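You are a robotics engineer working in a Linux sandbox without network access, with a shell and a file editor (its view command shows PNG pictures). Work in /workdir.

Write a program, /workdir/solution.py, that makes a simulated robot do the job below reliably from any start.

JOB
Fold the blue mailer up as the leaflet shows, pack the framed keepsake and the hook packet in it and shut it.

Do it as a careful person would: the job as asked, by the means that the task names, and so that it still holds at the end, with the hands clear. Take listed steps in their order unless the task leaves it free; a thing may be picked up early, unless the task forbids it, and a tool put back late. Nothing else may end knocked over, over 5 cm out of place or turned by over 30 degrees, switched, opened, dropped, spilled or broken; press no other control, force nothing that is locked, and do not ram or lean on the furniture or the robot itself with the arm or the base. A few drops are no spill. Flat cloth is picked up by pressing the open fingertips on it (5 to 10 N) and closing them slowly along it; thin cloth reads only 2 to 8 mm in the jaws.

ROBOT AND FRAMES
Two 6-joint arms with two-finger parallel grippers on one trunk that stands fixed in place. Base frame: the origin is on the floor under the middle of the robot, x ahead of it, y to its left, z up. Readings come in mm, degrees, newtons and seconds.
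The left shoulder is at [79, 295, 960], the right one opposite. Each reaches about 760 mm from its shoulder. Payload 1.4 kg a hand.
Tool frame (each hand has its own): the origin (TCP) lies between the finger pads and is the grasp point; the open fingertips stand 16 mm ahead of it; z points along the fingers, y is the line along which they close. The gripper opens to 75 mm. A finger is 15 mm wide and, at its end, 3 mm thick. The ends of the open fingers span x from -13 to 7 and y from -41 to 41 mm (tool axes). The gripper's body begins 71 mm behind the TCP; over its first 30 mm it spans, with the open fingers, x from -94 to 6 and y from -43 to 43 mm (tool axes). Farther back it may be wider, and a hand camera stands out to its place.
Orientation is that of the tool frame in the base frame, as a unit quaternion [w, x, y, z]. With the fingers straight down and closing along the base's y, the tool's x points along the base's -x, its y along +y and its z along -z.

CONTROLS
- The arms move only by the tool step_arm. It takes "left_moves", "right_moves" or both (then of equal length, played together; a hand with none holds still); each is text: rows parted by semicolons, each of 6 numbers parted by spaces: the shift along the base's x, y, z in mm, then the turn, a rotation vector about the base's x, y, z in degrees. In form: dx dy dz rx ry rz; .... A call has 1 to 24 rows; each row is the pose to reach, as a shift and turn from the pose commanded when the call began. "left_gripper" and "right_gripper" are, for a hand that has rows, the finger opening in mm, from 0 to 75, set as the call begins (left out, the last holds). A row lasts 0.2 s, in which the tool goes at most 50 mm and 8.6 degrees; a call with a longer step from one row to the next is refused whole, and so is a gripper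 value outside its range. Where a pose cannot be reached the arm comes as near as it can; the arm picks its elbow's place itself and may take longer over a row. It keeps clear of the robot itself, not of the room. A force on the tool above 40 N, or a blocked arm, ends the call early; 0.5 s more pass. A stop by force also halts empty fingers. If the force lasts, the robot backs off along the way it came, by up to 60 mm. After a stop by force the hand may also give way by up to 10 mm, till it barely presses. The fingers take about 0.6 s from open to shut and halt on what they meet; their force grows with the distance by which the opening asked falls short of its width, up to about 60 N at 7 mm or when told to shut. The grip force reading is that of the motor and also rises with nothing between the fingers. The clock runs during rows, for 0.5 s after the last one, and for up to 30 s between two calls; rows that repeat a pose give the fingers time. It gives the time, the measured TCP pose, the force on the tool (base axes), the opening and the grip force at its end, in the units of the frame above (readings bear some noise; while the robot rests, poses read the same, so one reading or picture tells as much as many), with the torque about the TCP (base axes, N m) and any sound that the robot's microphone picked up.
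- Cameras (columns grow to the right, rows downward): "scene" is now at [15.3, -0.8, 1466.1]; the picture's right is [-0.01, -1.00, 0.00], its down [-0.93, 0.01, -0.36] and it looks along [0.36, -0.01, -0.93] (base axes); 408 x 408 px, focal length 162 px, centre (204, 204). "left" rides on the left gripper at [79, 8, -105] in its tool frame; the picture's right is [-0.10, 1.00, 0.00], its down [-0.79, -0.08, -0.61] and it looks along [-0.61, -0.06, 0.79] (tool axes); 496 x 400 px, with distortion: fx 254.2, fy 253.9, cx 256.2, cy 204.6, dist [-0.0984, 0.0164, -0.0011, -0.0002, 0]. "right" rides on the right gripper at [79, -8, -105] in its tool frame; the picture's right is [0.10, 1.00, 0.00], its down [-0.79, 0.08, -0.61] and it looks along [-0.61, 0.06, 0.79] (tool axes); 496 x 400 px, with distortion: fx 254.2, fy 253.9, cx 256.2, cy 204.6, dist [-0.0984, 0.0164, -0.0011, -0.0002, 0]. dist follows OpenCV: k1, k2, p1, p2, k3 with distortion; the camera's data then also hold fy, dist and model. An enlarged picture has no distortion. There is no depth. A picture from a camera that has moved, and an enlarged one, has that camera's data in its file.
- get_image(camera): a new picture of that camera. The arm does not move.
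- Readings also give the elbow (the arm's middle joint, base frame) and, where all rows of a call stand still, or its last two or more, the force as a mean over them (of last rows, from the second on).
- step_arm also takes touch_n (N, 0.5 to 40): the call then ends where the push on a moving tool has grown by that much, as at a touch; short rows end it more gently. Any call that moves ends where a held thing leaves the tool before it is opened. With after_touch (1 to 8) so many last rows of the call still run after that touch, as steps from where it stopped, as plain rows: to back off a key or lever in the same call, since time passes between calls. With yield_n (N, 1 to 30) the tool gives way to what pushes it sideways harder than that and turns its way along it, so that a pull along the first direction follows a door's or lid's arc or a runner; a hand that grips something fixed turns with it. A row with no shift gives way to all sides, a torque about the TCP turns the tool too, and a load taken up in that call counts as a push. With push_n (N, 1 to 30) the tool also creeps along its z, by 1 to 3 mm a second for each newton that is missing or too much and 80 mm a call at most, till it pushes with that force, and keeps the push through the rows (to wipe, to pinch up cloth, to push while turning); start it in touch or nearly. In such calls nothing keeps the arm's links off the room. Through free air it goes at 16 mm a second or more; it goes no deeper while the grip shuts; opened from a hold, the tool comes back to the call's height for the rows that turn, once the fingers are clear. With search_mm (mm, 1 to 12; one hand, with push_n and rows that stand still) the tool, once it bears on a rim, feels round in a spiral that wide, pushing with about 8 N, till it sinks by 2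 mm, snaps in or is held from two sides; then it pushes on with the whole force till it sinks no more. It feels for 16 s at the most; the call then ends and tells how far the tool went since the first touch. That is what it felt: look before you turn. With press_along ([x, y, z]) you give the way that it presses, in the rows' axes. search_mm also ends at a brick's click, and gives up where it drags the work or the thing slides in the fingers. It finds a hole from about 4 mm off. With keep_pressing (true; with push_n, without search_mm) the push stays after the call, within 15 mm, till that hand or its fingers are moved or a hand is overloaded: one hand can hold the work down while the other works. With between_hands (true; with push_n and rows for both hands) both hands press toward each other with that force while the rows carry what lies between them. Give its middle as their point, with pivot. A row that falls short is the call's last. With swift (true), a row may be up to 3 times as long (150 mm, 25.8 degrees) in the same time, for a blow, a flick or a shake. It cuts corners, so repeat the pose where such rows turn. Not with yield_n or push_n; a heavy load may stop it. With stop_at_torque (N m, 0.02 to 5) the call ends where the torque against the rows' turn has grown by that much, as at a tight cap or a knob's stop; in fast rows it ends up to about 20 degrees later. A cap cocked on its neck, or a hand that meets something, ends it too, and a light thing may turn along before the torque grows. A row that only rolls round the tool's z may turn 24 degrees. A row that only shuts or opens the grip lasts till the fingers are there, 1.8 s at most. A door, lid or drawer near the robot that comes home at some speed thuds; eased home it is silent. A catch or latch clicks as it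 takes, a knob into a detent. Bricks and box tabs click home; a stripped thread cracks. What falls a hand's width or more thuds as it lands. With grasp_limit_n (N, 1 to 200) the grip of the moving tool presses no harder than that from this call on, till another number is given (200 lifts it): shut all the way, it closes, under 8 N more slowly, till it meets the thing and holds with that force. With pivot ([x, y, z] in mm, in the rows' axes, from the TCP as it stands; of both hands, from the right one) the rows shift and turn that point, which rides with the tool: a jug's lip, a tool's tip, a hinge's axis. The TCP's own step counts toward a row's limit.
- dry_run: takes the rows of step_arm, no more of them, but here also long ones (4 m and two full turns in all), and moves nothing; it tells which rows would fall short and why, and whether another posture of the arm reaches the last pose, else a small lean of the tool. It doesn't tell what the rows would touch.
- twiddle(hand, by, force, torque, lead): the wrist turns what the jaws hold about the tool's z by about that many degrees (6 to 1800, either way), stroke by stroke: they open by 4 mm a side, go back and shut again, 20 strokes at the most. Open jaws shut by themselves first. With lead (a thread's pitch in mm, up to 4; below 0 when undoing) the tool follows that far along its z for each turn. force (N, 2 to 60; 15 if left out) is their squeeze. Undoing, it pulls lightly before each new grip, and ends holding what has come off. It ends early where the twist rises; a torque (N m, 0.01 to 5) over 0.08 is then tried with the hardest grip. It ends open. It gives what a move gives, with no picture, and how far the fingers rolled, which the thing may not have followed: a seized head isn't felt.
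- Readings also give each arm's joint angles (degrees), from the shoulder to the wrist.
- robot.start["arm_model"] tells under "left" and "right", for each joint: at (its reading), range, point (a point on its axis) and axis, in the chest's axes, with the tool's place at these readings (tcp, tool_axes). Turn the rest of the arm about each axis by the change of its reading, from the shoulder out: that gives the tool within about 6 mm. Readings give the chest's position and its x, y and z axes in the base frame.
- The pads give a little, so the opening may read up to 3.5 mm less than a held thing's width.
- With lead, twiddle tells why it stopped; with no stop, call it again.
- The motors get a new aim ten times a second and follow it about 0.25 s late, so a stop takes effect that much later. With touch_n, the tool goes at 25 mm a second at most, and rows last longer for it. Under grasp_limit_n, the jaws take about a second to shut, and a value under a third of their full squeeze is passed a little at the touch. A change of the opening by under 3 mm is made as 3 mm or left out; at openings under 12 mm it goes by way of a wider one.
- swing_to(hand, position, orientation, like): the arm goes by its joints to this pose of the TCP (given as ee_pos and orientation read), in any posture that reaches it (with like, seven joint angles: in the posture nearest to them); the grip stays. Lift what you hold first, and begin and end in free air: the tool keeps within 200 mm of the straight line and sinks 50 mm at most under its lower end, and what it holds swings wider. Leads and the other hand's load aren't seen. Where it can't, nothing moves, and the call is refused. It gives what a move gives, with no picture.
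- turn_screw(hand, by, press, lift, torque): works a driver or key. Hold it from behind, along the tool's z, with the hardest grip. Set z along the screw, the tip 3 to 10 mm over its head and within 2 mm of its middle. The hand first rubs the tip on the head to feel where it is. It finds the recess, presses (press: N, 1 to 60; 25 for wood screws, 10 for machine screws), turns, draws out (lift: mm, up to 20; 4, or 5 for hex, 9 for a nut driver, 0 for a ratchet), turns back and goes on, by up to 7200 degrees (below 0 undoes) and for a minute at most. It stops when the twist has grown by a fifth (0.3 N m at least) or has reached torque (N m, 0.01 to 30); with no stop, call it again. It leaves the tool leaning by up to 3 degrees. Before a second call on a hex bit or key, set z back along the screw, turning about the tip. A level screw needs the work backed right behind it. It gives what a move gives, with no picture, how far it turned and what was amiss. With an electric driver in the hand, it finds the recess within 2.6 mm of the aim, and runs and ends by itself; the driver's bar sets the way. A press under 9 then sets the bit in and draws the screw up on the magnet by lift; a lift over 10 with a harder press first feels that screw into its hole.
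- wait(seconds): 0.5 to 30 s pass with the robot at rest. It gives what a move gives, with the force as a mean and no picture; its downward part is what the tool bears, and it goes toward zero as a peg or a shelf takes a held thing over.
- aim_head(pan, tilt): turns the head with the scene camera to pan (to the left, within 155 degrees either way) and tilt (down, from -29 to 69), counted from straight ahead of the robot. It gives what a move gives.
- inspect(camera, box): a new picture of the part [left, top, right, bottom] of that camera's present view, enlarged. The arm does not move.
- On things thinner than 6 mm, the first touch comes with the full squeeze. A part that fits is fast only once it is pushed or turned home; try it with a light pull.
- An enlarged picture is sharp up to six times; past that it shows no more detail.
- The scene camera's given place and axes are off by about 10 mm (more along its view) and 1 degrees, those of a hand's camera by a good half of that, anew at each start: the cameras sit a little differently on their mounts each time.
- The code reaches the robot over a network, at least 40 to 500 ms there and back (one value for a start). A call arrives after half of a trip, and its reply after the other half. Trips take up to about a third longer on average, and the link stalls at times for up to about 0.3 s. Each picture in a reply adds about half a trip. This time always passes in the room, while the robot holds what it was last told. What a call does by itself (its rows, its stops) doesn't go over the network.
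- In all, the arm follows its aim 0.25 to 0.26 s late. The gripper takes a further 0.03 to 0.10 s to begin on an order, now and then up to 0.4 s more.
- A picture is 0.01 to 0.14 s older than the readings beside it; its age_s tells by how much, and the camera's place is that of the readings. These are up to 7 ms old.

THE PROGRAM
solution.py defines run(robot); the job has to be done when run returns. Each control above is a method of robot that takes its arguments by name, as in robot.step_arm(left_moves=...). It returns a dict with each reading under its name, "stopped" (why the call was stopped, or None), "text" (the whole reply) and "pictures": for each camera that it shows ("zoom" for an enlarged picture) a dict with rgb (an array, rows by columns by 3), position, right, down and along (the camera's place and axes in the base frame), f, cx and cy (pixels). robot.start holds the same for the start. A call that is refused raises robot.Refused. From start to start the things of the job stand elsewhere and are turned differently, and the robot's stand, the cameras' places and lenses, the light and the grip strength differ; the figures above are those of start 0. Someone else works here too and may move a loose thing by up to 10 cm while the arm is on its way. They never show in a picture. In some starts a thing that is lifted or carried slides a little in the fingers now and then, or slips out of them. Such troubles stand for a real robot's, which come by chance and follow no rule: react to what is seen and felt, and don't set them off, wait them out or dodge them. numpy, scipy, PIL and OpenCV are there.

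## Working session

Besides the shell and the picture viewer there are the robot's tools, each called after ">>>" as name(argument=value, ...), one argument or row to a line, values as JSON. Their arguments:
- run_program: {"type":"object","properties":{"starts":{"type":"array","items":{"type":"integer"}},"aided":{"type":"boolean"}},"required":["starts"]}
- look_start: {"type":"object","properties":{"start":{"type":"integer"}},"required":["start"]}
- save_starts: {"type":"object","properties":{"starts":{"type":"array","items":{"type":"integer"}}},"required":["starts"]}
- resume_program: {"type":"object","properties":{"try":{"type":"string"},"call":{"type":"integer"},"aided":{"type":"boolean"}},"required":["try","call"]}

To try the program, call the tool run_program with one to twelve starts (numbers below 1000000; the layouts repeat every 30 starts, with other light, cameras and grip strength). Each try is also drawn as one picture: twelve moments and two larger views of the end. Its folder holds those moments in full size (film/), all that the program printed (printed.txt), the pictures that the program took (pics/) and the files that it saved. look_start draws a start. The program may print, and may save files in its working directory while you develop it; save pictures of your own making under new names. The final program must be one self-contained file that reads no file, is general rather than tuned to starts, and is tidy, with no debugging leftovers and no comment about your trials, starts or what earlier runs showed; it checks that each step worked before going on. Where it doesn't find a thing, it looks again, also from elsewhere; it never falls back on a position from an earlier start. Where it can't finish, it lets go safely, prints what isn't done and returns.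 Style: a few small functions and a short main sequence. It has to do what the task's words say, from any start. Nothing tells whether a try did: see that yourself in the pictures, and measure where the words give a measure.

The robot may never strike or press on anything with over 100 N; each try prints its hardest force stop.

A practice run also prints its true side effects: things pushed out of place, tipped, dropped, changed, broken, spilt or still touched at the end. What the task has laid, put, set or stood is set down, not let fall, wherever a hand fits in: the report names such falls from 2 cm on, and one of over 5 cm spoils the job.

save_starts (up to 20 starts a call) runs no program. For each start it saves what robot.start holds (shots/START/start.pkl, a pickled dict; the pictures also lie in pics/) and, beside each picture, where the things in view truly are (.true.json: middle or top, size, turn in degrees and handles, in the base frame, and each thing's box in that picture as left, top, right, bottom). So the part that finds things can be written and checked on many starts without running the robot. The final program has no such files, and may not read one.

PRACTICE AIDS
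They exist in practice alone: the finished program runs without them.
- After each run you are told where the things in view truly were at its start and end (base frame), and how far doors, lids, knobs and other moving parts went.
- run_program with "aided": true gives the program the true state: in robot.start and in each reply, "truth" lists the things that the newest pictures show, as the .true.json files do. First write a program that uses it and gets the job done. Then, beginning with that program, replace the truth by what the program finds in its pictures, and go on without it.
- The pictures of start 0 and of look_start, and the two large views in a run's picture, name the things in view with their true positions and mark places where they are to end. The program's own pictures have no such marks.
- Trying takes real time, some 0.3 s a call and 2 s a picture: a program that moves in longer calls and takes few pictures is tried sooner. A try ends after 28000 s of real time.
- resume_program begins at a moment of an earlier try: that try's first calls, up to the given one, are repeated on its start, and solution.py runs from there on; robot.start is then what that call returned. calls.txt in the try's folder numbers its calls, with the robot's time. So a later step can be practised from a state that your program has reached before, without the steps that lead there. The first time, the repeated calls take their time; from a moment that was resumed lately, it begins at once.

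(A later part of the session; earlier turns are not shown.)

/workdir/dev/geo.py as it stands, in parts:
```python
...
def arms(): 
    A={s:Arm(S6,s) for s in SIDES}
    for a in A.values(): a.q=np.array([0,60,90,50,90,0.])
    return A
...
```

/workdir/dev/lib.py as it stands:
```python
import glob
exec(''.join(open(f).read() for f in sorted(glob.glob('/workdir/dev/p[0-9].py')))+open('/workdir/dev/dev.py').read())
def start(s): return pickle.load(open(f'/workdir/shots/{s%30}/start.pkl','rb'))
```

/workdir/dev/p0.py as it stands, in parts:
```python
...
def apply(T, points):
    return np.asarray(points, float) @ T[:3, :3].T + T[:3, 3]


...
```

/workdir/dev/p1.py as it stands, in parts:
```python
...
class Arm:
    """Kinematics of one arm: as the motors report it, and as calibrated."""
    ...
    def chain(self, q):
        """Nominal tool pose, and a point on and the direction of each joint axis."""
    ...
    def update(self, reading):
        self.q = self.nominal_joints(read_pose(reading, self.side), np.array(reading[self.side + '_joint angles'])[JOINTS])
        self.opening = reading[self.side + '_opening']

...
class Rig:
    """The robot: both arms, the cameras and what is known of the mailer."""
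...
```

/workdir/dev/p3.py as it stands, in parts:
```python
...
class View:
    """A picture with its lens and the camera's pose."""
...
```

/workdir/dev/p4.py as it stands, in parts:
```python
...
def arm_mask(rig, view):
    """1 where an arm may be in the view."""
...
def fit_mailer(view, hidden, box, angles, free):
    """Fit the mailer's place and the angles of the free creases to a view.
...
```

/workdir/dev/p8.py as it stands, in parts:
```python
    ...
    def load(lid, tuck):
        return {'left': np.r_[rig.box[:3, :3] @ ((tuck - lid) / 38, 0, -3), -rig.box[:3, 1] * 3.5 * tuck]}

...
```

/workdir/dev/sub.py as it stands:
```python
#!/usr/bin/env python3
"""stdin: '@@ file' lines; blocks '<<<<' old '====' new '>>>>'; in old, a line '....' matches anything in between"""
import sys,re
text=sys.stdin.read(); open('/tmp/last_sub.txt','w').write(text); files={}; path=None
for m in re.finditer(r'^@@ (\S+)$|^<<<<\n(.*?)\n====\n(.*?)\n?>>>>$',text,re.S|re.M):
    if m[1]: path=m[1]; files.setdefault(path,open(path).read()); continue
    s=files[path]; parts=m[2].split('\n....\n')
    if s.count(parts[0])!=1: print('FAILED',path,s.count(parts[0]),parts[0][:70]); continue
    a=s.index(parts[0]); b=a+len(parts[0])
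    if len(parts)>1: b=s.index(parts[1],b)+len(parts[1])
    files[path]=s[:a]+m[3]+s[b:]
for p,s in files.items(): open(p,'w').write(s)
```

View /tmp/m.png

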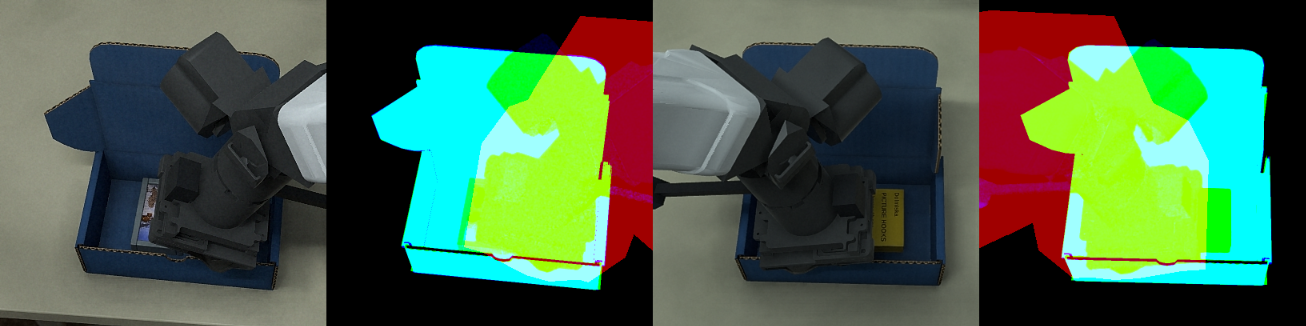

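```bash
cd /workdir/dev && ./sub.py <<'EOF'
@@ p4.py
<<<<
        T, joints, wide = arm.true(), arm.chain(arm.q)[1], arm.opening / 2
====
        T, (_, joints, axes), wide = arm.true(), arm.chain(arm.q), arm.opening / 2
>>>>
<<<<
        parts += [apply(T, np.vstack(blocks))
====
        parts.append(np.vstack([joints[4] + 50 * ball, joints[4] + 45 * axes[4] + 50 * ball]))
        parts += [apply(T, np.vstack(blocks))
>>>>
EOF
cat > /tmp/am.py <<'EOF'
exec(open('/workdir/dev/lib.py').read())
ims=[]
for f in ('051_start145/v496','048_start120/v530','051_start142/v463'):
    vd,box0,ang0,box,ang,free,true,t,ad=pickle.load(open('/workdir/runs/'+f+'.pkl','rb'))
    v=View.__new__(View); v.__dict__.update(vd); rig=Rig.__new__(Rig); rig.arms={}
    for s,d in ad.items(): a=Arm.__new__(Arm); a.__dict__.update(d); rig.arms[s]=a; T,P,A=a.chain(a.q); print(s,P[4]-P[5],A[4])
    h=arm_mask(rig,v); im=v.rgb[:,:,::-1].copy(); im[cv2.Canny(h*255,100,200)>0]=(0,0,255); ims.append(im)
    print(fit_mailer(v,h,box0,ang0,{})[2])
cv2.imwrite('/tmp/m.png',cv2.resize(np.hstack(ims),None,fx=.7,fy=.7))
EOF
python3 /tmp/am.py
```

```text
left [27.7 23.2 38.8] [0.8 0.6 0.1]
right [24.2 11.7 45.7] [-0.6 -0.7 -0.4]
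0.05328480142484443
left [ 32.3 -14.2  39.5] [ 0.8 -0.6  0.1]
right [ 27.8 -23.2  38.7] [-0.8  0.6 -0.1]
0.0
left [28.  23.4 38.4] [0.8 0.6 0.1]
right [25.1 14.7 44.2] [-0.6 -0.7 -0.3]
0.09651999889570173
```

```bash
cd /workdir/dev && ls && wc -l p?.py dev.py && cat mk.sh && cat p0.py p1.py
```

```text
bak
base.py
c.sh
cal.py
cal2.py
cal3.py
dev.py
e1.py
e10.py
e11.py
e12.py
e13.py
e14.py
e15.py
e16.py
e17.py
e18.py
e19.py
e2.py
e20.py
e21.py
e22.py
e23.py
e24.py
e25.py
e3.py
e30.py
e31.py
e4.py
e40.py
e41.py
e42.py
e43.py
e5.py
e6.py
e7.py
e8.py
e9.py
fr.py
geo.py
kin.py
last.sh
lg.sh
lib.py
mk.sh
model.py
mont.py
p0.py
p1.py
p2.py
p3.py
p4.py
p5.py
p6.py
p7.py
p8.py
p9.py
plan.py
search.py
sub.py
sum.sh
tools
  102 p0.py
  258 p1.py
   69 p2.py
  215 p3.py
  204 p4.py
  107 p5.py
  129 p6.py
  117 p7.py
  303 p8.py
  122 p9.py
  112 dev.py
 1738 total
#!/bin/bash
cd /workdir/dev; cat p[0-9].py dev.py "$@" > ../solution.py; python3 -m py_compile ../solution.py
"""Fold the blue roll-end mailer, pack the keepsake and the hook packet, and shut the lid.

Lengths are in mm, angles in degrees, forces in N.  The mailer's own frame has its origin on the table under the middle
of the floor panel, u (x) toward the lid and v (y) to the left.
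"""
import re

import cv2
import numpy as np
from scipy import ndimage, stats
from scipy.optimize import least_squares, minimize
from scipy.spatial.transform import Rotation

TABLE = 740.0
SIDES = {'left': 1, 'right': -1}
DOWN = np.diag([-1.0, 1.0, -1.0])
TIP = np.array([-1.0, 0.0, 16.0])


class GiveUp(Exception):
    """The job cannot be finished."""


class Mishap(Exception):
    """A step went wrong and has to be begun again."""


# ---------------------------------------------------------------- geometry

def rot(x=0.0, y=0.0, z=0.0):
    return cv2.Rodrigues(np.radians(np.array([x, y, z], float)))[0]


def turn_of(R):
    return Rotation.from_matrix(R).as_rotvec(degrees=True)


def pose(R=np.eye(3), p=(0, 0, 0)):
    T = np.eye(4)
    T[:3, :3], T[:3, 3] = R, p
    return T


def apply(T, points):
    return np.asarray(points, float) @ T[:3, :3].T + T[:3, 3]


def inv(T):
    return pose(T[:3, :3].T, -T[:3, :3].T @ T[:3, 3])


def about(point, axis, angle):
    R = rot(*np.multiply(axis, angle))
    return pose(R, point - R @ point)


def flat_pose(x, y, yaw):
    return pose(rot(z=yaw), (x, y, TABLE))


def place_of(T):
    """x, y and yaw of a pose."""
    return np.r_[T[:2, 3], np.degrees(np.arctan2(T[1, 0], T[0, 0]))]


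def nudge(x):
    """A small pose change from three shifts and three turns."""
    return pose(rot(*x[3:6]), x[:3])


def square(R):
    U, _, V = np.linalg.svd(R)
    return U @ V


def unit(v):
    return np.asarray(v, float) / np.linalg.norm(v)


def sind(a):
    return np.sin(np.radians(a))


def cosd(a):
    return np.cos(np.radians(a))


def between(A, B, t):
    """The tool pose a share t of the way from A to B, with the fingertips on a straight line."""
    R = rot(*turn_of(B[:3, :3] @ A[:3, :3].T) * t) @ A[:3, :3]
    return pose(R, (1 - t) * apply(A, TIP) + t * apply(B, TIP) - R @ TIP)


def gap(A, B):
    """Distance of the fingertips and angle between two tool poses."""
    return np.linalg.norm(apply(A, TIP) - apply(B, TIP)), np.linalg.norm(turn_of(A[:3, :3] @ B[:3, :3].T))


def read_pose(reading, side):
    w, x, y, z = reading[side + '_orientation']
    return pose(Rotation.from_quat([x, y, z, w]).as_matrix(), reading[side + '_ee_pos'])


# ---------------------------------------------------------------- arms

JOINTS = [0, 1, 3, 4, 5, 6]
LINK_KG = np.array([0, 1.47, 0.98, 0.47, 0.4, 0.7])
SAG = np.array([0, 0.075, 0.05, 0.2, 0.15, 0])            # degrees per N m of weight
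PLAY = np.array([0, 0, 0, 0.12, 0.08, 0.2])               # degrees, taken up by the weight
STIFFNESS = np.array([1.4, 1.4, 1.4, 0.19, 0.19, 0.19])   # N m per degree
FRICTION = np.array([0.36, 0.2, 0.78, 0.7, 0.72, 0.65])   # degrees by which a moving joint trails
DRAG = np.array([0, 0.11, 0, 0, 0, 0])                    # and more of them per N m of weight
DROOP = np.array([0, -0.2, -0.1, 0, 0, 0])
SLOWNESS = np.array([0, 0, 0, 0.6, 0.6, 0.6])             # rows by which a joint lags behind the others
EASING = (1.25, 0.7, 0.35, 0.12, 0)                       # rows' worth of way that is left as a move slows down


class Arm:
    """Kinematics of one arm: as the motors report it, and as calibrated."""

    def __init__(self, start, side):
        model = start['arm_model'][side]
        chest = pose(square(np.array(start['chest axes']).T), start['chest position'])
        self.side = side
        self.zero = np.array(model['at'])[JOINTS]
        self.low, self.high = np.array(model['range'])[JOINTS].T
        self.points = apply(chest, np.array(model['point'])[JOINTS])
        self.axes = np.array([chest[:3, :3] @ unit(model['axis'][j]) for j in JOINTS])
        self.tool = chest @ pose(square(np.array(model['tool_axes']).T), model['tcp'])
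        self.offset, self.stand, self.mount = np.zeros(6), np.eye(4), np.eye(4)
        self.heading, self.surplus = np.zeros(6), np.zeros(6)
        self.q, self.command, self.goal, self.push = self.zero, self.tool, self.tool, np.zeros(6)
        self.opening, self.command_known = start[side + '_opening'], True

    def chain(self, q):
        """Nominal tool pose, and a point on and the direction of each joint axis."""
        T, points, axes = np.eye(4), [], []
        for point, axis, angle in zip(self.points, self.axes, q - self.zero):
            points.append(apply(T, point))
            axes.append(T[:3, :3] @ axis)
            T = T @ about(point, axis, angle)
        return T @ self.tool, np.array(points), np.array(axes)

    def weight(self, q):
        """The torque of the arm's own weight on each joint."""
        T, p, axes = self.chain(q)
        centres = np.array([p[0], (p[1] + p[2]) / 2, (p[2] + p[3]) / 2, p[4], p[5], apply(T, (-40, 0, -85))])
        lever = np.array([LINK_KG[j:] @ (centres[j:] - p[j]) for j in range(6)])
        return (axes * np.cross(lever, (0, 0, -9.81e-3))).sum(1)

    def sag(self, q):
        torque = self.weight(q)
        return SAG * torque + PLAY * np.tanh(torque / [0.03, 0.03, 0.03, 0.03, 0.03, 0.002])

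    def true(self, q=None):
        q = self.q if q is None else q
        return self.stand @ self.chain(q + self.offset + self.sag(q))[0]

    def jacobian(self, q):
        """Nominal tool pose; fingertip shift (mm) and tool turn (degrees) per degree of each joint."""
        T, points, axes = self.chain(q)
        return T, np.vstack([np.radians(np.cross(axes, apply(T, TIP) - points)).T, axes.T])

    def nominal_joints(self, T, q, shift=0.0, margin=0.0):
        """Joint angles for a pose.  Out of reach, the fingertips keep their place and the orientation gives way."""
        low, high = self.low + margin, self.high - margin
        low[2] += 3 * margin
        weight = np.array([1, 1, 1, 0.15, 0.15, 0.15])
        q = np.clip(q, low, high)
        for _ in range(60):
            A, J = self.jacobian(q + shift)
            error = weight * np.r_[apply(T, TIP) - apply(A, TIP), turn_of(T[:3, :3] @ A[:3, :3].T)]
            J = weight[:, None] * J
            for _ in range(3):
                step = np.linalg.solve(J.T @ J + (2e-4 + 3e-3 * np.linalg.norm(error)) * np.eye(6), J.T @ error)
                stuck = ((q <= low) & (step < 0)) | ((q >= high) & (step > 0))
                if not stuck.any():
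                    break
                J[:, stuck] = 0
            size = np.abs(step).max()
            q = np.clip(q + step * min(1, 15 / (size + 1e-9)), low, high)
            if size < 0.01:
                break
        return q

    def joints_for(self, T, q=None):
        """Motor angles that put the true tool at T."""
        q = self.q if q is None else q
        for _ in range(2):
            q = self.nominal_joints(inv(self.stand) @ T, q, self.offset + self.sag(q), margin=3.0)
        return q

    def update(self, reading):
        self.q = self.nominal_joints(read_pose(reading, self.side), np.array(reading[self.side + '_joint angles'])[JOINTS])
        self.opening = reading[self.side + '_opening']

    def lead(self, q):
        """Degrees by which each joint's command has to run ahead against its friction."""
        return self.heading * (FRICTION + DRAG * np.abs(self.weight(q))) + DROOP + self.surplus

    def make_up(self):
        """Add to the lead, for a short way, what the free arm has fallen short of its goal."""
        miss = self.joints_for(self.goal) - self.q
        self.surplus = np.clip(self.surplus + 0.8 * miss * (miss * self.heading > 0), -1.2, 1.2)

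    def lack(self):
        """The further force at the fingertips that would bring them to their goal."""
        J = self.jacobian(self.q)[1][:3]
        softness = np.degrees(J / STIFFNESS @ J.T) / 1000
        return np.linalg.solve(softness + 0.3 * np.eye(3), apply(self.goal, TIP) - apply(self.true(), TIP))

    def commands(self, path, push):
        """Poses to command so that the soft, sticky joints follow the path, with a force and moment at the fingertips."""
        joints, out = [self.q], []
        for T in path:
            joints.append(self.joints_for(T, joints[-1]))
        last = self.q
        for q, ahead, force in zip(joints[1:], joints[2:] + joints[-1:], push):
            give = self.jacobian(q)[1].T @ np.r_[np.degrees(force[:3]), force[3:]] / 1000 * (1 / STIFFNESS + SAG)
            moving = np.abs(q - last) > 0.08
            self.surplus *= np.where(moving, (np.sign(q - last) == self.heading) * np.exp(-np.abs(q - last) / 6), 1)
            self.heading, last = np.where(moving, np.sign(q - last), self.heading), np.where(moving, q, last)
            q = q + give + self.lead(q) + SLOWNESS * (ahead - q)
            out.append(self.chain(np.clip(q, self.low + 0.3, self.high - 0.3))[0])
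        return out


class Rig:
    """The robot: both arms, the cameras and what is known of the mailer."""

    def __init__(self, robot):
        self.robot = robot
        self.reading = robot.start
        self.arms = {side: Arm(robot.start, side) for side in SIDES}
        for arm in self.arms.values():
            arm.update(robot.start)
            arm.command = arm.goal = read_pose(robot.start, arm.side)
        self.whole, self.head_fix = None, np.eye(4)   # the scene camera's full view and the correction of its pose
        self.edge, self.room = None, None             # the table's front edge and the map of free room on it
        self.box, self.angles = None, dict.fromkeys(PANELS, 0.0)
        self.clicks = 0
        self.taken_at = None                          # where the right hand picked up what it holds

    def call(self, name, **arguments):
        reply = getattr(self.robot, name)(**arguments)
        if 'left_ee_pos' in reply:
            self.reading = reply
            self.clicks += reply['text'].count('click')
            for arm in self.arms.values():
                arm.update(reply)
        return reply

    def send(self, commands, carrying=False, **options):
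        """Play commanded poses, split into rows of a length that is allowed."""
        rows = {side: [] for side in commands}
        last = {side: self.arms[side].command for side in commands}
        for step in zip(*commands.values()):
            step = dict(zip(commands, step))
            sizes = [max(np.linalg.norm(T[:3, 3] - last[s][:3, 3]) / 44, gap(T, last[s])[1] / 8) for s, T in step.items()]
            count = int(max(sizes)) + 1
            for side, T in step.items():
                rows[side] += [between(last[side], T, (i + 1) / count) for i in range(count)]
            last = step
        done, count = 0, len(rows[side])
        while done < count:
            for side, poses in rows.items():
                arm, poses = self.arms[side], poses[done:done + 24]
                moves = [np.r_[T[:3, 3] - arm.command[:3, 3], turn_of(T[:3, :3] @ arm.command[:3, :3].T)] for T in poses]
                options[side + '_moves'] = '; '.join(' '.join('%.3f' % x for x in move) for move in moves)
                arm.command = poses[-1]
            reply = self.call('step_arm', **options)
            if reply['stopped'] or 'out of reach' in reply['text']:
                row = re.search(r'row (\d+).*left the tool', reply['stopped'] or '')
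                go_on = bool(row) and not carrying
                self.recover(SIDES if reply['stopped'] else rows, rows, go_on)
                if not go_on:
                    return False
                rest = {side: poses[min(done + int(row[1]), count - 1):] for side, poses in rows.items()}
                return self.send(rest, **{key: value for key, value in options.items() if not key.endswith('_moves')})
            done += 24
        return True

    def recover(self, sides, moving, go_on):
        """After a stop, make the places where the hands rest their commanded poses, and renew any pressure."""
        pressing = {side: self.arms[side].command for side in sides if side not in moving and self.arms[side].push.any()}
        for side in sides:
            arm = self.arms[side]
            arm.command = read_pose(self.reading, side)
            if side in moving and not go_on:
                arm.goal, arm.push = arm.true(), np.zeros(6)
            try:
                self.call('swing_to', hand=side, position=self.reading[side + '_ee_pos'],
                          orientation=self.reading[side + '_orientation'], like=self.reading[side + '_joint angles'])
                arm.command_known = True
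            except self.robot.Refused:
                arm.command_known = False
        if pressing:
            self.send({side: [between(self.arms[side].command, T, t) for t in np.linspace(0.1, 1, 10)]
                       for side, T in pressing.items()}, carrying=True)

    def move(self, left=None, right=None, pace=20, grip=None, push=None, hold=0, rows=1, ease=True, **options):
        """Take one or both tools through true poses, by at most `pace` mm a row.

        grip and push map a side to its finger opening and to the force that it is to exert.
        """
        ways = {side: way if isinstance(way, list) else [way]
                for side, way in (('left', left), ('right', right)) if way is not None}
        for side, opening in (grip or {}).items():
            options[side + '_gripper'] = opening
            ways.setdefault(side, [self.arms[side].goal])
        legs = max(len(way) for way in ways.values())
        ways = {side: [self.arms[side].goal] + way + way[-1:] * (legs - len(way)) for side, way in ways.items()}
        counts = [int(max(max(d / pace, a / pace * 5) for d, a in (gap(w[i], w[i + 1]) for w in ways.values()))) + 1
                  for i in range(legs)]
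        counts[-1] += max(0, rows - sum(counts))
        shares = [np.arange(1, n + 1) / n for n in counts]
        if ease:
            shares[-1] = np.r_[shares[-1][:-2], [1 - rest / counts[-1] for rest in EASING if rest < counts[-1]]]
        commands = {}
        for side, way in ways.items():
            arm = self.arms[side]
            path = [between(way[i], way[i + 1], t) for i in range(legs) for t in shares[i]]
            force = np.r_[(push or {}).get(side, ()), np.zeros(6)][:6]
            commands[side] = arm.commands(path, np.linspace(np.r_[arm.push, 0, 0, 0][:6], force, len(path) + 1)[1:])
            commands[side] += commands[side][-1:] * hold
            arm.goal, arm.push = way[-1], force
        return self.send(commands, **options)

    def force_through(self, side, stages, most=6, **options):
        """Follow stages of (pose, opening, expected force), correcting the force by what the fingertips are off."""
        arm, extra = self.arms[side], np.zeros(3)
        for T, opening, force in stages:
            self.move(grip={side: opening}, push={side: force + extra}, **{side: T}, **options)
            if gap(arm.true(), T)[0] > 24:
                raise Mishap(f'the {side} hand was held up')
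            extra = np.clip(extra + 0.7 * arm.lack() * (1, 0.3, 1), -most, most)

    def settle(self, *sides, within=1.0):
        """Bring free hands right onto their goals."""
        self.call('wait', seconds=0.5)
        for _ in range(3):
            off = {side: arm.goal for side in sides for arm in [self.arms[side]] if gap(arm.true(), arm.goal)[0] > within}
            if not off:
                return
            for side in off:
                self.arms[side].make_up()
            self.move(hold=2, **off)

    def swing(self, **targets):
        """Go to joint angles in free air."""
        count = int(max(np.abs(q - self.arms[side].q).max() for side, q in targets.items()) / 7) + 1
        commands = {}
        for side, q in targets.items():
            arm = self.arms[side]
            arm.heading, arm.surplus = np.sign(q - arm.q), np.zeros(6)
            commands[side] = [arm.chain(arm.q + (q - arm.q) * (i + 1) / count + arm.lead(q))[0] for i in range(count)]
            arm.goal = arm.true(q)
        self.send(commands)
        self.recover([side for side in targets if not self.arms[side].command_known], targets, False)
```

```bash
cd /workdir/dev && cat p2.py p3.py
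```

```text
# ---------------------------------------------------------------- the mailer

CARD = 2.8


def mirrored(half):
    """Close an outline given for the left half of the blank."""
    return half + [(u, -v) for u, v in reversed(half)]


def blank_panels():
    """name -> (parent panel, point on the crease, crease axis, outline in the flat blank)."""
    notch = [(-121.5 + 10.5 * cosd(a), 10.5 * sind(a)) for a in (15, 45, 90)]
    corner = [(276.5 + 20 * sind(a), 67 + 20 * cosd(a)) for a in (0, 30, 60, 90)]
    panels = {'floor': (None, (0, 0), (0, 0), mirrored([(-61.5, 103.2), (61.5, 103.2)])),
              'front': ('floor', (-61.5, 0), (0, 1), mirrored(notch + [(-121.5, 100), (-61.5, 100)])),
              'back': ('floor', (61.5, 0), (0, -1), mirrored([(61.5, 100), (122.5, 100)])),
              'lid': ('back', (122.5, 0), (0, -1), mirrored([(122.5, 92), (242.5, 92)])),
              'tuck': ('lid', (242.5, 0), (0, -1), mirrored([(242.5, 87)] + corner))}
    ear = [(64, 100), (64, 152), (68.5, 157), (103.5, 157), (118, 131), (119.5, 100)]
    wing = [(124.5, 92), (126, 101), (134, 114), (147, 126), (175, 143.5), (217, 143.5), (235.5, 92)]
    paired = {'front ear': ('front', 100, [(-u, v) for u, v in ear]),
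              'back ear': ('back', 100, ear),
              'outer': ('floor', 103.2, [(-62, 103.2), (-62, 164.3), (62, 164.3), (62, 103.2)]),
              'rim': ('outer', 164.3, [(-58, 164.3), (-58, 171), (58, 171), (58, 164.3)]),
              'inner': ('rim', 171, [(-58, 171), (-55, 229.8), (55, 229.8), (58, 171)]),
              'wing': ('lid', 92, wing)}
    for side, s in SIDES.items():
        for name, (parent, at, outline) in paired.items():
            parent = f'{side} {parent}' if parent in paired else parent
            panels[f'{side} {name}'] = (parent, (0, s * at), (s, 0), [(u, s * v) for u, v in outline])
    return panels


PANELS = blank_panels()
SLOTS = [[(t * u, s * v) for u, v in ((19, 94.5), (45, 94.5), (45, 99), (19, 99))] for s in (1, -1) for t in (1, -1)]


def panel_frames(box, angles):
    """name -> transform from flat-blank coordinates (z = 0 in the middle of the card) to the base frame."""
    frames = {}
    for name, (parent, at, axis, _) in PANELS.items():
        if parent is None:
            frames[name] = box @ pose(p=(0, 0, CARD / 2))
        else:
            frames[name] = frames[parent] @ about(np.array([*at, 0.0]), (*axis, 0), angles.get(name, 0))
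    return frames


def mailer_corners(box, angles):
    return np.vstack([apply(frame, [(u, v, 0) for u, v in PANELS[name][3]]) for name, frame in panel_frames(box, angles).items()])


def blank_mask(per_mm, reach=340, yaw=0):
    """The flat blank drawn from above, rows along x and columns along y, the floor panel in the middle."""
    mask = np.zeros((int(2 * reach * per_mm),) * 2, np.uint8)
    for outline, value in [(panel[3], 1) for panel in PANELS.values()] + [(slot, 0) for slot in SLOTS]:
        points = (np.array(outline) @ rot(z=yaw)[:2, :2].T + reach) * per_mm
        cv2.fillPoly(mask, [np.round(points[:, ::-1] * 16).astype(np.int32)], value, shift=4)
    return mask


def outline_field():
    """A function that gives the signed distance of points from the flat blank's outline."""
    mask = blank_mask(4)
    field = ((ndimage.distance_transform_edt(1 - mask) - ndimage.distance_transform_edt(mask)) / 4 + 0.12).astype(np.float32)
    return lambda p: ndimage.map_coordinates(field, (p[:, :2].T + 340) * 4, order=1, mode='nearest', output=float)


# ---------------------------------------------------------------- cameras

class View:
    """A picture with its lens and the camera's pose."""

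    def __init__(self, picture):
        self.rgb = picture['rgb']
        self.K = np.array([[picture['f'], 0, picture['cx']], [0, picture.get('fy', picture['f']), picture['cy']], [0, 0, 1]])
        self.dist = np.array(picture.get('dist', np.zeros(5)), float)
        self.pose = pose(square(np.array([picture['right'], picture['down'], picture['along']]).T), picture['position'])

    def project(self, points, camera=None):
        """Pixel coordinates, with whole numbers at the middle of pixels."""
        p = apply(inv(self.pose if camera is None else camera), points)
        xy = p[..., :2] / np.maximum(p[..., 2:], 5)
        r2 = np.minimum((xy ** 2).sum(-1, keepdims=True), 3)
        xy = xy * (1 + self.dist[0] * r2 + self.dist[1] * r2 ** 2)
        return xy * self.K.diagonal()[:2] + self.K[:2, 2] - 0.5

    def rays(self, pixels):
        """Directions in the camera's own axes, of length one along its view."""
        xy = cv2.undistortPointsIter(np.reshape(np.add(pixels, 0.5), (-1, 1, 2)), self.K, self.dist * [1, 1, 0, 0, 0],
                                     None, None, (3, 30, 1e-9))
        return np.c_[xy.reshape(-1, 2), np.ones(len(xy))]

    def from_above(self, image, corner, size, per_mm, z):
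        """An image made from this view, laid onto a level plane, rows along x and columns along y."""
        x, y = np.meshgrid(*(corner[i] + np.arange(int(size[i] * per_mm)) / per_mm for i in (0, 1)), indexing='ij')
        pixels = self.project(np.dstack([x, y, np.full_like(x, z)])).astype(np.float32)
        return cv2.remap(image, pixels, None, cv2.INTER_LINEAR)


def on_plane(camera, rays, z):
    """Where rays meet the level plane at z, and how far that is along the view."""
    directions = rays @ camera[:3, :3].T
    depth = (z - camera[2, 3]) / np.minimum(directions[:, 2], -0.05)
    return camera[:3, 3] + depth[:, None] * directions, depth


def head_view(rig, points=None, margin=0):
    """A picture of the scene camera: all of it, or enlarged round some points."""
    if points is None:
        rig.whole = view = View(rig.call('get_image', camera='scene')['pictures']['scene'])
        return view
    pixels = rig.whole.project(np.reshape(points, (-1, 3)), rig.whole.pose @ rig.head_fix)
    half = np.clip(np.ptp(pixels, axis=0).max() / 2 + margin / 5, 34, 200)
    x, y = np.clip((pixels.min(0) + pixels.max(0)) / 2, half, len(rig.whole.rgb) - half)
    box = [int(round(c)) for c in (x - half, y - half, x + half, y + half)]
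    view = View(rig.call('inspect', camera='scene', box=box)['pictures']['zoom'])
    view.pose = view.pose @ rig.head_fix
    return view


def hand_view(rig, side):
    """A picture of a hand's camera, posed by the calibrated arm."""
    arm = rig.arms[side]
    view = View(rig.call('get_image', camera=side)['pictures'][side])
    view.q, view.seat = arm.q, inv(read_pose(rig.reading, side)) @ view.pose
    view.pose = arm.true() @ view.seat @ arm.mount
    return view


def blue_mask(rgb):
    smooth = cv2.GaussianBlur(rgb.astype(np.float32), (0, 0), 0.7)
    red, blue = smooth[..., 0], smooth[..., 2]
    return ((blue - red) / (blue + red + 10) > 0.22).astype(np.uint8)


def blank_edge(view):
    """Rays to the border of the largest blue patch, where it meets something lighter."""
    smooth = cv2.GaussianBlur(view.rgb.astype(np.float32), (0, 0), 0.7)
    count, labels, sizes, _ = cv2.connectedComponentsWithStats(blue_mask(view.rgb))
    if count < 2:
        return np.zeros((0, 3))
    patch = (labels == 1 + np.argmax(sizes[1:, 4])).astype(np.uint8)
    points = np.vstack([c[:, 0] for c in cv2.findContours(patch, cv2.RETR_LIST, cv2.CHAIN_APPROX_NONE)[0]])[::3]
    soft = cv2.GaussianBlur(patch.astype(np.float32), (0, 0), 2)
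    normals = -np.dstack([cv2.Sobel(soft, -1, 1, 0), cv2.Sobel(soft, -1, 0, 1)])[points[:, 1], points[:, 0]]
    strength = np.linalg.norm(normals, axis=1)
    keep = (strength > 0.9) & (points > 6).all(1) & (points < np.array(patch.shape[::-1]) - 7).all(1)
    if not keep.any():
        return np.zeros((0, 3))
    points, normals = points[keep], normals[keep] / strength[keep, None]
    steps = np.arange(-5, 6.01, 0.25)
    across = cv2.remap(smooth, (points[:, None] + steps[:, None] * normals[:, None]).astype(np.float32), None, cv2.INTER_LINEAR)
    blueness = across[..., 2] - across[..., 0]
    first = np.argmax(blueness < 0.5 * blueness[:, :4].mean(1, keepdims=True), axis=1)
    keep = (first > 4) & (across[:, -1, 0] > 1.8 * across[:, 0, 0])
    if not keep.any():
        return np.zeros((0, 3))
    return view.rays((points + (steps[first] - 0.125)[:, None] * normals)[keep])


def find_blank(rig):
    """Rough pose of the flat blank from the whole scene picture, or None."""
    corner, per_mm, view = np.array([-200, -800]), 0.2, head_view(rig)
    blue = blue_mask(view.from_above(view.rgb, corner, (1400, 1700), per_mm, TABLE)).astype(np.float32)
    best = (0.7, None)
    for yaw in range(-180, 180, 3):
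        mask = blank_mask(per_mm, yaw=yaw)
        ring = cv2.dilate(mask, np.ones((7, 7), np.uint8)) - mask
        _, score, _, (column, row) = cv2.minMaxLoc(cv2.matchTemplate(blue, mask - ring.astype(np.float32), cv2.TM_CCORR))
        if score / mask.sum() > best[0]:
            best = (score / mask.sum(), (*(corner + 340 + np.array([row, column]) / per_mm), yaw))
    return best[1]


def finger_points(views):
    """Rays to the two open fingertips, which stay dark in all of a hand's pictures, with their places on the tool."""
    light = np.max([view.rgb.max(2) for view in views], axis=0).astype(np.float32)
    found = []
    for point in ((6.9, -38.6, 16), (6.9, 38.6, 16)):
        x, y = np.round(views[0].project(point, views[0].seat)).astype(int) - 35
        window = cv2.resize(light[y:y + 70, x:x + 70], None, fx=4, fy=4, interpolation=cv2.INTER_CUBIC)
        level = (np.percentile(window, 3) + np.percentile(window[:40], 30)) / 2
        _, labels, sizes, _ = cv2.connectedComponentsWithStats((window < level).astype(np.uint8))
        finger = 1 + np.argmax(sizes[1:, 4])
        top = sizes[finger, 1]
        if 2 < top < 250:
            column = np.nonzero(labels[top + 8] == finger)[0].mean() + 0.5
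            found.append((views[0].rays([x + column / 4 - 0.5, y + top / 4 - 0.5])[0], np.array(point)))
    return found


# ---------------------------------------------------------------- calibration

def park(rig, *sides):
    """Swing arms out of the scene camera's way."""
    rig.swing(**{side: np.array([-40.0, 10, 105, 60, 90, -20]) for side in sides or SIDES})


def viewing_joints(arm, box, count=9):
    """Postures that show the blank to the hand's camera from well-spread directions, in a short order."""
    found = []
    for q in np.random.default_rng(0).uniform([-10, 5, 30, -40, 50, -70], [65, 75, 135, 70, 130, 100], (5000, 6)):
        T = arm.true(q)
        camera, along = apply(inv(box) @ T, (79, 0, -105)), (inv(box) @ T)[:3, :3] @ (-0.61, 0, 0.79)
        if (820 < T[2, 3] < 910 and T[2, 2] < -0.5 and along[2] < -0.45 and 150 < camera[2] < 290
                and SIDES[arm.side] * T[1, 3] > -180 and T[0, 3] < 640):
            spot = camera - along * camera[2] / along[2]
            found.append((max(abs(spot[0] - 60) / 150, abs(spot[1]) / 170, 1), q))
    limit = sorted(aside for aside, _ in found)[4 * count]
    found = np.array([q for aside, q in found if aside <= limit])
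    chosen = [found[0]]
    while len(chosen) < count:
        chosen.append(found[np.argmax(np.min([np.linalg.norm((found - q) * [2, 2, 1, 1, 1.5, 0.7], axis=1) for q in chosen], 0))])
    order = [arm.q]
    while chosen:
        order.append(chosen.pop(int(np.argmin([np.abs(q - order[-1]).max() for q in chosen]))))
    return order[1:]


def fit_calibration(rig, place, hand_views, scene_view):
    """Fit joint offsets, camera mounts and the blank's pose to the blank's outline.  Returns the share that fits."""
    distance = outline_field()
    edges = {view: blank_edge(view) for view in [scene_view] + sum(hand_views.values(), [])}
    bent = {view: view.q + rig.arms[side].sag(view.q) for side, views in hand_views.items() for view in views}
    fingers = {side: finger_points(views) for side, views in hand_views.items()}
    arm_spread = [1.0, 2, 2, 2.5, 2.5, 2.5] + [6, 6, 9, 0.6, 0.6, 0.6] + [1.5, 1.5, 0.7, 0.4, 0.4]
    spread = np.array([30, 30, 3] + [10, 10, 20, 1, 1, 1] + arm_spread * 2)

    def unpack(x):
        for arm, part in zip(rig.arms.values(), x[9:].reshape(2, -1)):
            arm.offset, arm.mount = part[:6], nudge(part[6:12])
            arm.stand = pose(p=part[12:15]) @ about(arm.points[0], (*part[15:], 0), 1)
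        rig.box, rig.head_fix = flat_pose(*(place + x[:3])), nudge(x[3:9])

    def misfit(view, camera):
        points, depth = on_plane(inv(rig.box) @ camera, edges[view], CARD)
        return distance(points) / depth * view.K[0, 0]

    def residuals(x):
        unpack(x)
        parts = [misfit(scene_view, scene_view.pose @ rig.head_fix)]
        for side, views in hand_views.items():
            arm = rig.arms[side]
            parts += [misfit(v, arm.stand @ arm.chain(bent[v] + arm.offset)[0] @ v.seat @ arm.mount) for v in views]
            for ray, point in fingers[side]:
                seen = apply(inv(views[0].seat @ arm.mount), point)
                parts.append(np.tile(254 * (seen / seen[2] - ray)[:2], 25))
        return np.concatenate(parts + [np.tile(x / spread, 9)])

    x = np.zeros(len(spread))
    for scale in (20, 6, 2, 1):
        fit = least_squares(residuals, x, loss='cauchy', f_scale=scale, x_scale=spread, max_nfev=12)
        x = fit.x
    unpack(x)
    print('calibration share %.2f' % np.mean(np.abs(fit.fun) < 2), np.round(x[9:15], 1), np.round(x[26:32], 1))
    return np.mean(np.abs(fit.fun) < 2)


def calibrate(rig):
    """Find the blank and, with it as the pattern, learn where the hands and cameras truly are."""
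    park(rig)
    rig.move(grip={'left': 75, 'right': 75}, grasp_limit_n=200)
    for pan, tilt in ((5, 62), (5, 62), (25, 55), (-20, 55), (5, 62)):
        rig.call('aim_head', pan=pan, tilt=tilt)
        rig.head_fix = np.eye(4)
        place = find_blank(rig)
        if place is None:
            continue
        box, views = flat_pose(*place), {}
        for side, arm in rig.arms.items():
            views[side] = []
            for q in viewing_joints(arm, box):
                rig.swing(**{side: q})
                rig.call('wait', seconds=0.5)
                views[side].append(hand_view(rig, side))
            park(rig, side)
        scene, again = head_view(rig, mailer_corners(box, {}), 50), find_blank(rig)
        unmoved = again is not None and np.abs(np.subtract(again, place)).max() < 8
        if unmoved and fit_calibration(rig, np.array(place), views, scene) > 0.6:
            return
    raise GiveUp('finding the flat mailer')
```

```bash
cd /workdir/dev && cat p4.py
```

```text
# ---------------------------------------------------------------- tracking the mailer

def cut_edges(name):
    """For each side of a panel's outline, whether it is a cut edge (brown) rather than a crease."""
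    outline = np.array(PANELS[name][3], float)
    ends = np.stack([outline, np.roll(outline, -1, 0)])
    creases = [(at, axis) for other, (parent, at, axis, _) in PANELS.items() if parent and name in (other, parent)]
    return ~np.any([(np.abs((ends - at) @ (-axis[1], axis[0])) < 0.1).all(0) for at, axis in creases], axis=0)


CUTS = {name: cut_edges(name) for name in PANELS}
TRAVEL = {'front': (0, 115), 'back': (0, 115), 'ear': (-20, 115), 'outer': (0, 95), 'rim': (0, 100), 'inner': (0, 105),
          'wing': (-15, 115), 'lid': (-20, 30), 'tuck': (-10, 100)}


def creases(*names):
    """name -> the range of angles in which that crease is sought."""
    return {name: TRAVEL[name.split()[-1]] for name in names}


def draw_mailer(view, box, angles):
    """What the view would show of the mailer: 1 on its blue faces, 0 on its cut edges and around it."""
    canvas, drawn = np.zeros(2 * np.array(view.rgb.shape[:2]), np.uint8), []
    for name, frame in panel_frames(box, angles).items():
        outline = np.array(PANELS[name][3], float)
        up = np.sign((view.pose[:3, 3] - frame[:3, 3]) @ frame[:3, 2]) * CARD / 2
        corners = apply(frame, [np.c_[outline, np.full(len(outline), z)] for z in (up, -up)])
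        drawn.append((corners[..., 2].mean(), name, np.round((view.project(corners) * 2 + 0.5) * 8).astype(np.int32)))
    for _, name, (near, far) in sorted(drawn, key=lambda item: item[0]):
        sides = np.stack([near, np.roll(near, -1, 0), np.roll(far, -1, 0), far], axis=1)
        for side, cut in zip(sides, CUTS[name]):
            cv2.fillConvexPoly(canvas, side, 0 if cut else 255, shift=3)
        cv2.fillPoly(canvas, [near], 255, shift=3)
    return cv2.resize(canvas, view.rgb.shape[1::-1], interpolation=cv2.INTER_AREA).astype(np.float32) / 255


def arm_mask(rig, view):
    """1 where an arm may be in the view."""
    def block(low, high):
        return np.array(np.meshgrid(*zip(low, high))).reshape(3, -1).T

    mask, ball = np.zeros(view.rgb.shape[:2], np.uint8), np.vstack([np.eye(3), -np.eye(3), block((-0.6,) * 3, (0.6,) * 3)])
    for arm in rig.arms.values():
        T, (_, joints, axes), wide = arm.true(), arm.chain(arm.q), arm.opening / 2
        parts = [np.vstack([joints[a] + 66 * ball, joints[b] + 66 * ball]) for a, b in ((1, 2), (2, 3), (3, 5))]
        parts.append(np.vstack([joints[4] + 50 * ball, joints[4] + 45 * axes[4] + 50 * ball]))
        parts += [apply(T, np.vstack(blocks)) for blocks in (
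            [block((-14, -wide - 7, 19), (11, wide + 7, 19)), block((-98, -wide - 32, -60), (12, wide + 32, -60))],
            [block((-102, -max(52, wide + 32), -60), (16, max(52, wide + 32), -125)), (-44, 0, -200) + 45 * ball],
            [(87, 0, -115) + 36 * ball, (-20, 0, -150) + 20 * ball])]
        for part in parts:
            cv2.fillConvexPoly(mask, cv2.convexHull(np.round(view.project(part)).astype(np.int32)), 1)
    return mask


def blueness(view):
    """From 0 on the table to 1 on the mailer, whatever the light's colour."""
    smooth = cv2.GaussianBlur(view.rgb.astype(np.float32), (0, 0), 0.6)
    ratio = (smooth[..., 2] - smooth[..., 0]) / (smooth[..., 2] + smooth[..., 0] + 10)
    light = smooth[..., 1] > np.percentile(smooth[..., 1], 70)
    table, card = np.median(ratio[light]), np.percentile(ratio, 95)
    return np.clip((ratio - table) / max(card - table, 0.3) * 2 - 0.25, 0, 1)


def fit_mailer(view, hidden, box, angles, free):
    """Fit the mailer's place and the angles of the free creases to a view.

    Returns its pose, the angles, and the share of its picture that is left unexplained.
    """
    seen = blueness(view)
    patches = cv2.morphologyEx((seen > 0.5).astype(np.uint8), cv2.MORPH_CLOSE, np.ones((7, 7)))
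    holes = cv2.dilate((ndimage.binary_fill_holes(patches | hidden) > (patches | hidden)).astype(np.uint8), np.ones((3, 3)))
    known = (1 - (hidden | holes)).astype(np.float32)
    limits = np.array([(-150, 150), (-150, 150), (-90, 90), *free.values()], float).T
    steps = np.r_[1, 1, 0.5, np.full(len(free), 1.5)]
    guess = x = np.clip([0, 0, 0] + [angles.get(name, 0) for name in free], *limits)

    def state(x):
        return box @ pose(rot(z=x[2]), (*x[:2], 0)), {**angles, **dict(zip(free, x[3:]))}

    def error(x, blur):
        every = max(2, int(blur))
        return cv2.GaussianBlur((draw_mailer(view, *state(x)) - seen) * known, (0, 0), blur)[::every, ::every].ravel()

    def refine(x, blur, count):
        for _ in range(4):
            now = error(x, blur)
            J = np.array([error(x + d, blur) - error(x - d, blur) for d in np.diag(steps)[:count]]) / 2
            weighted, stay = J / (1 + (now / 0.6) ** 2), np.where(np.arange(count) < 3, 1e-4, 0.02 / blur ** 2)
            change = np.linalg.solve(weighted @ J.T + np.diag(stay), -weighted @ now - stay * ((x - guess) / steps)[:count])
            x = np.clip(x + np.r_[np.clip(change, -12, 12), np.zeros(len(x) - count)] * steps, *limits)
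            if np.abs(change).max() < 0.2:
                break
        return x

    def scan(x):
        for i in range(3, len(x)):
            tries = [np.r_[x[:i], angle, x[i + 1:]] for angle in np.r_[x[i], np.arange(*limits[:, i], 3)]]
            x = min(tries, key=lambda y: (error(y, 1.5) ** 2).sum() + 0.01 * abs(y[i] - guess[i]))
        return x

    x = refine(refine(x, 10, 3), 4, 3)
    for blur in (3, 1.2):
        x = refine(scan(x), blur, len(x))
    drawn = draw_mailer(view, *state(x))
    near = cv2.dilate(drawn, np.ones((41, 41))) * known
    wrong = cv2.morphologyEx((np.abs(drawn - seen) * near > 0.6).astype(np.uint8), cv2.MORPH_OPEN, np.ones((5, 5)))
    return *state(x), wrong.sum() / max((drawn * known).sum(), 1)



def search_mailer(view, hidden, box, angles):
    """The pose round about the known one at which the mailer would cover most of the blue in a view."""
    score = (2 * blueness(view) - 1) * (1 - hidden)
    poses = [box @ pose(rot(z=yaw), (u, v, 0)) for u in range(-140, 141, 35) for v in range(-140, 141, 35) for yaw in range(-45, 46, 15)]
    return max(poses, key=lambda T: (draw_mailer(view, T, angles) * score).sum())


def look(rig, free, *outcomes, hands_away=True):
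    """Find the mailer's place and the angles of its free creases anew; outcomes are likely new angles."""
    if hands_away:
        park(rig)
    guesses = [{**rig.angles, **outcome} for outcome in (*outcomes, {}) if set(outcome) <= set(free)]
    corners, fits = np.vstack([mailer_corners(rig.box, angles) for angles in guesses]), []
    for wide in (False, True):
        view = head_view(rig, corners, 170 if wide else 45)
        hidden = arm_mask(rig, view)
        for angles in guesses:
            box = search_mailer(view, hidden, rig.box, angles) if wide else rig.box
            fits.append(fit_mailer(view, hidden, box, angles, free))
            if fits[-1][2] < 0.004:
                break
        box, angles, unexplained = min(fits, key=lambda fit: fit[2])
        if unexplained < 0.025:
            break
    seen(rig, view, box, angles, free, unexplained)
    if unexplained > 0.15:
        raise GiveUp('keeping sight of the mailer')
    rig.box, rig.angles = box, angles
    if wide:
        rig.box, rig.angles, _ = fit_mailer(view := head_view(rig, mailer_corners(box, angles), 45), arm_mask(rig, view), box, angles, free)


def confirm(rig):
    """With a hand about to touch the mailer, make sure that it is still where it was seen."""
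    view = head_view(rig, mailer_corners(rig.box, rig.angles), 45)
    box, _, unexplained = fit_mailer(view, arm_mask(rig, view), rig.box, rig.angles, {})
    seen(rig, view, box, rig.angles, None, unexplained)
    if (np.abs(place_of(inv(rig.box) @ box)) > (7, 7, 3.5)).any() or unexplained > 0.2:
        raise Mishap('the mailer is no longer where it was')


# ---------------------------------------------------------------- the table

MAP_CORNER, MAP_SIZE, MAP_STEP = np.array([120, -620]), (800, 1240), 4


def tints(view):
    """Redness, blueness and brightness of each pixel, as logarithms, relative to the bare table."""
    logs = np.log(cv2.GaussianBlur(view.rgb.astype(np.float32), (0, 0), 0.8) + 4)
    spots = np.round(view.project(np.mgrid[250:700:8, -420:400:8, TABLE:TABLE + 1].reshape(3, -1).T)).astype(int)
    samples = logs[tuple(spots[((spots >= 0) & (spots < logs.shape[1::-1])).all(1)].T[::-1])]
    paleness = samples.min(1)
    logs -= np.median(samples[paleness >= np.percentile(paleness, 75)], axis=0)
    return logs[..., 0] - logs[..., 1], logs[..., 2] - logs[..., 1], logs[..., 1]


def survey(rig):
    """Find the table's front edge, and map how far each place on it is from anything but the mailer."""
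    view = head_view(rig, [(200, y, TABLE) for y in (-480, 480)], 20)
    red, blue, bright = tints(view)
    bare = (np.abs(red) < 0.09) & (np.abs(blue) < 0.13) & (bright > -0.6)
    mailer = cv2.dilate(draw_mailer(view, rig.box, rig.angles), np.ones((11, 11))) > 0.5
    bare, covered = (view.from_above(mask.astype(np.uint8), MAP_CORNER, MAP_SIZE, 1 / MAP_STEP, TABLE)
                     for mask in (bare, mailer | (arm_mask(rig, view) > 0)))
    firsts = np.argmax(cv2.erode(bare & ~covered, np.ones((12, 1)), anchor=(0, 0)), axis=0)
    columns = [c for c in range(75, 260) if not covered[max(firsts[c] - 4, 0):firsts[c], c].any()]
    slope, first = stats.theilslopes(firsts[columns], np.subtract(columns, 185), method='joint')[:2]
    free = bare | covered | (np.arange(len(bare))[:, None] < first + 5 + slope * (np.arange(bare.shape[1]) - 185))
    rig.edge = int(MAP_CORNER[0] + MAP_STEP * first)
    rig.room = MAP_STEP * ndimage.distance_transform_edt(cv2.morphologyEx(free, cv2.MORPH_CLOSE, np.ones((3, 3))))
    cv2.imwrite('room%d.png' % Dev.n, np.clip(rig.room * 2 + 60 * free, 0, 255).astype(np.uint8)[::-1, ::-1])


def room_at(rig, points):
    return ndimage.map_coordinates(rig.room, ((np.asarray(points)[:, :2] - MAP_CORNER) / MAP_STEP).T, order=1, mode='nearest').min()


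def best_place(rig, ideal):
    """The pose near the ideal x and y where the mailer stands safely on the table, with room to work round it."""
    corners = mailer_corners(np.eye(4), rig.angles)
    low = corners[corners[:, 2] < 30]
    border = np.vstack([(1 - t) * low + t * low[:, None] for t in (0, 0.25, 0.5)]).reshape(-1, 3)
    border = np.unique(np.round(border / 12) * 12, axis=0)
    hand_room = np.array([(u, low[:, 1].min() - 35, 0) for u in (-40, 0, 40)])

    def cost(place):
        on_way = min(room_at(rig, apply(flat_pose(*(place_of(rig.box) * (1 - t) + t * np.r_[place, 0])), border)) for t in (0.4, 0.7))
        there = room_at(rig, apply(flat_pose(*place, 0), np.vstack([border, hand_room])))
        return (((place - ideal) / (20, 50)) ** 2).sum() + (max(0, 25 - there) / 4) ** 2 + (max(0, 6 - on_way) / 2) ** 2

    places = [np.array([x, y]) for x in range(max(340, rig.edge + 84), max(430, rig.edge + 100), 8) for y in range(20, 260, 12)]
    return flat_pose(*min(places, key=cost), 0)
```

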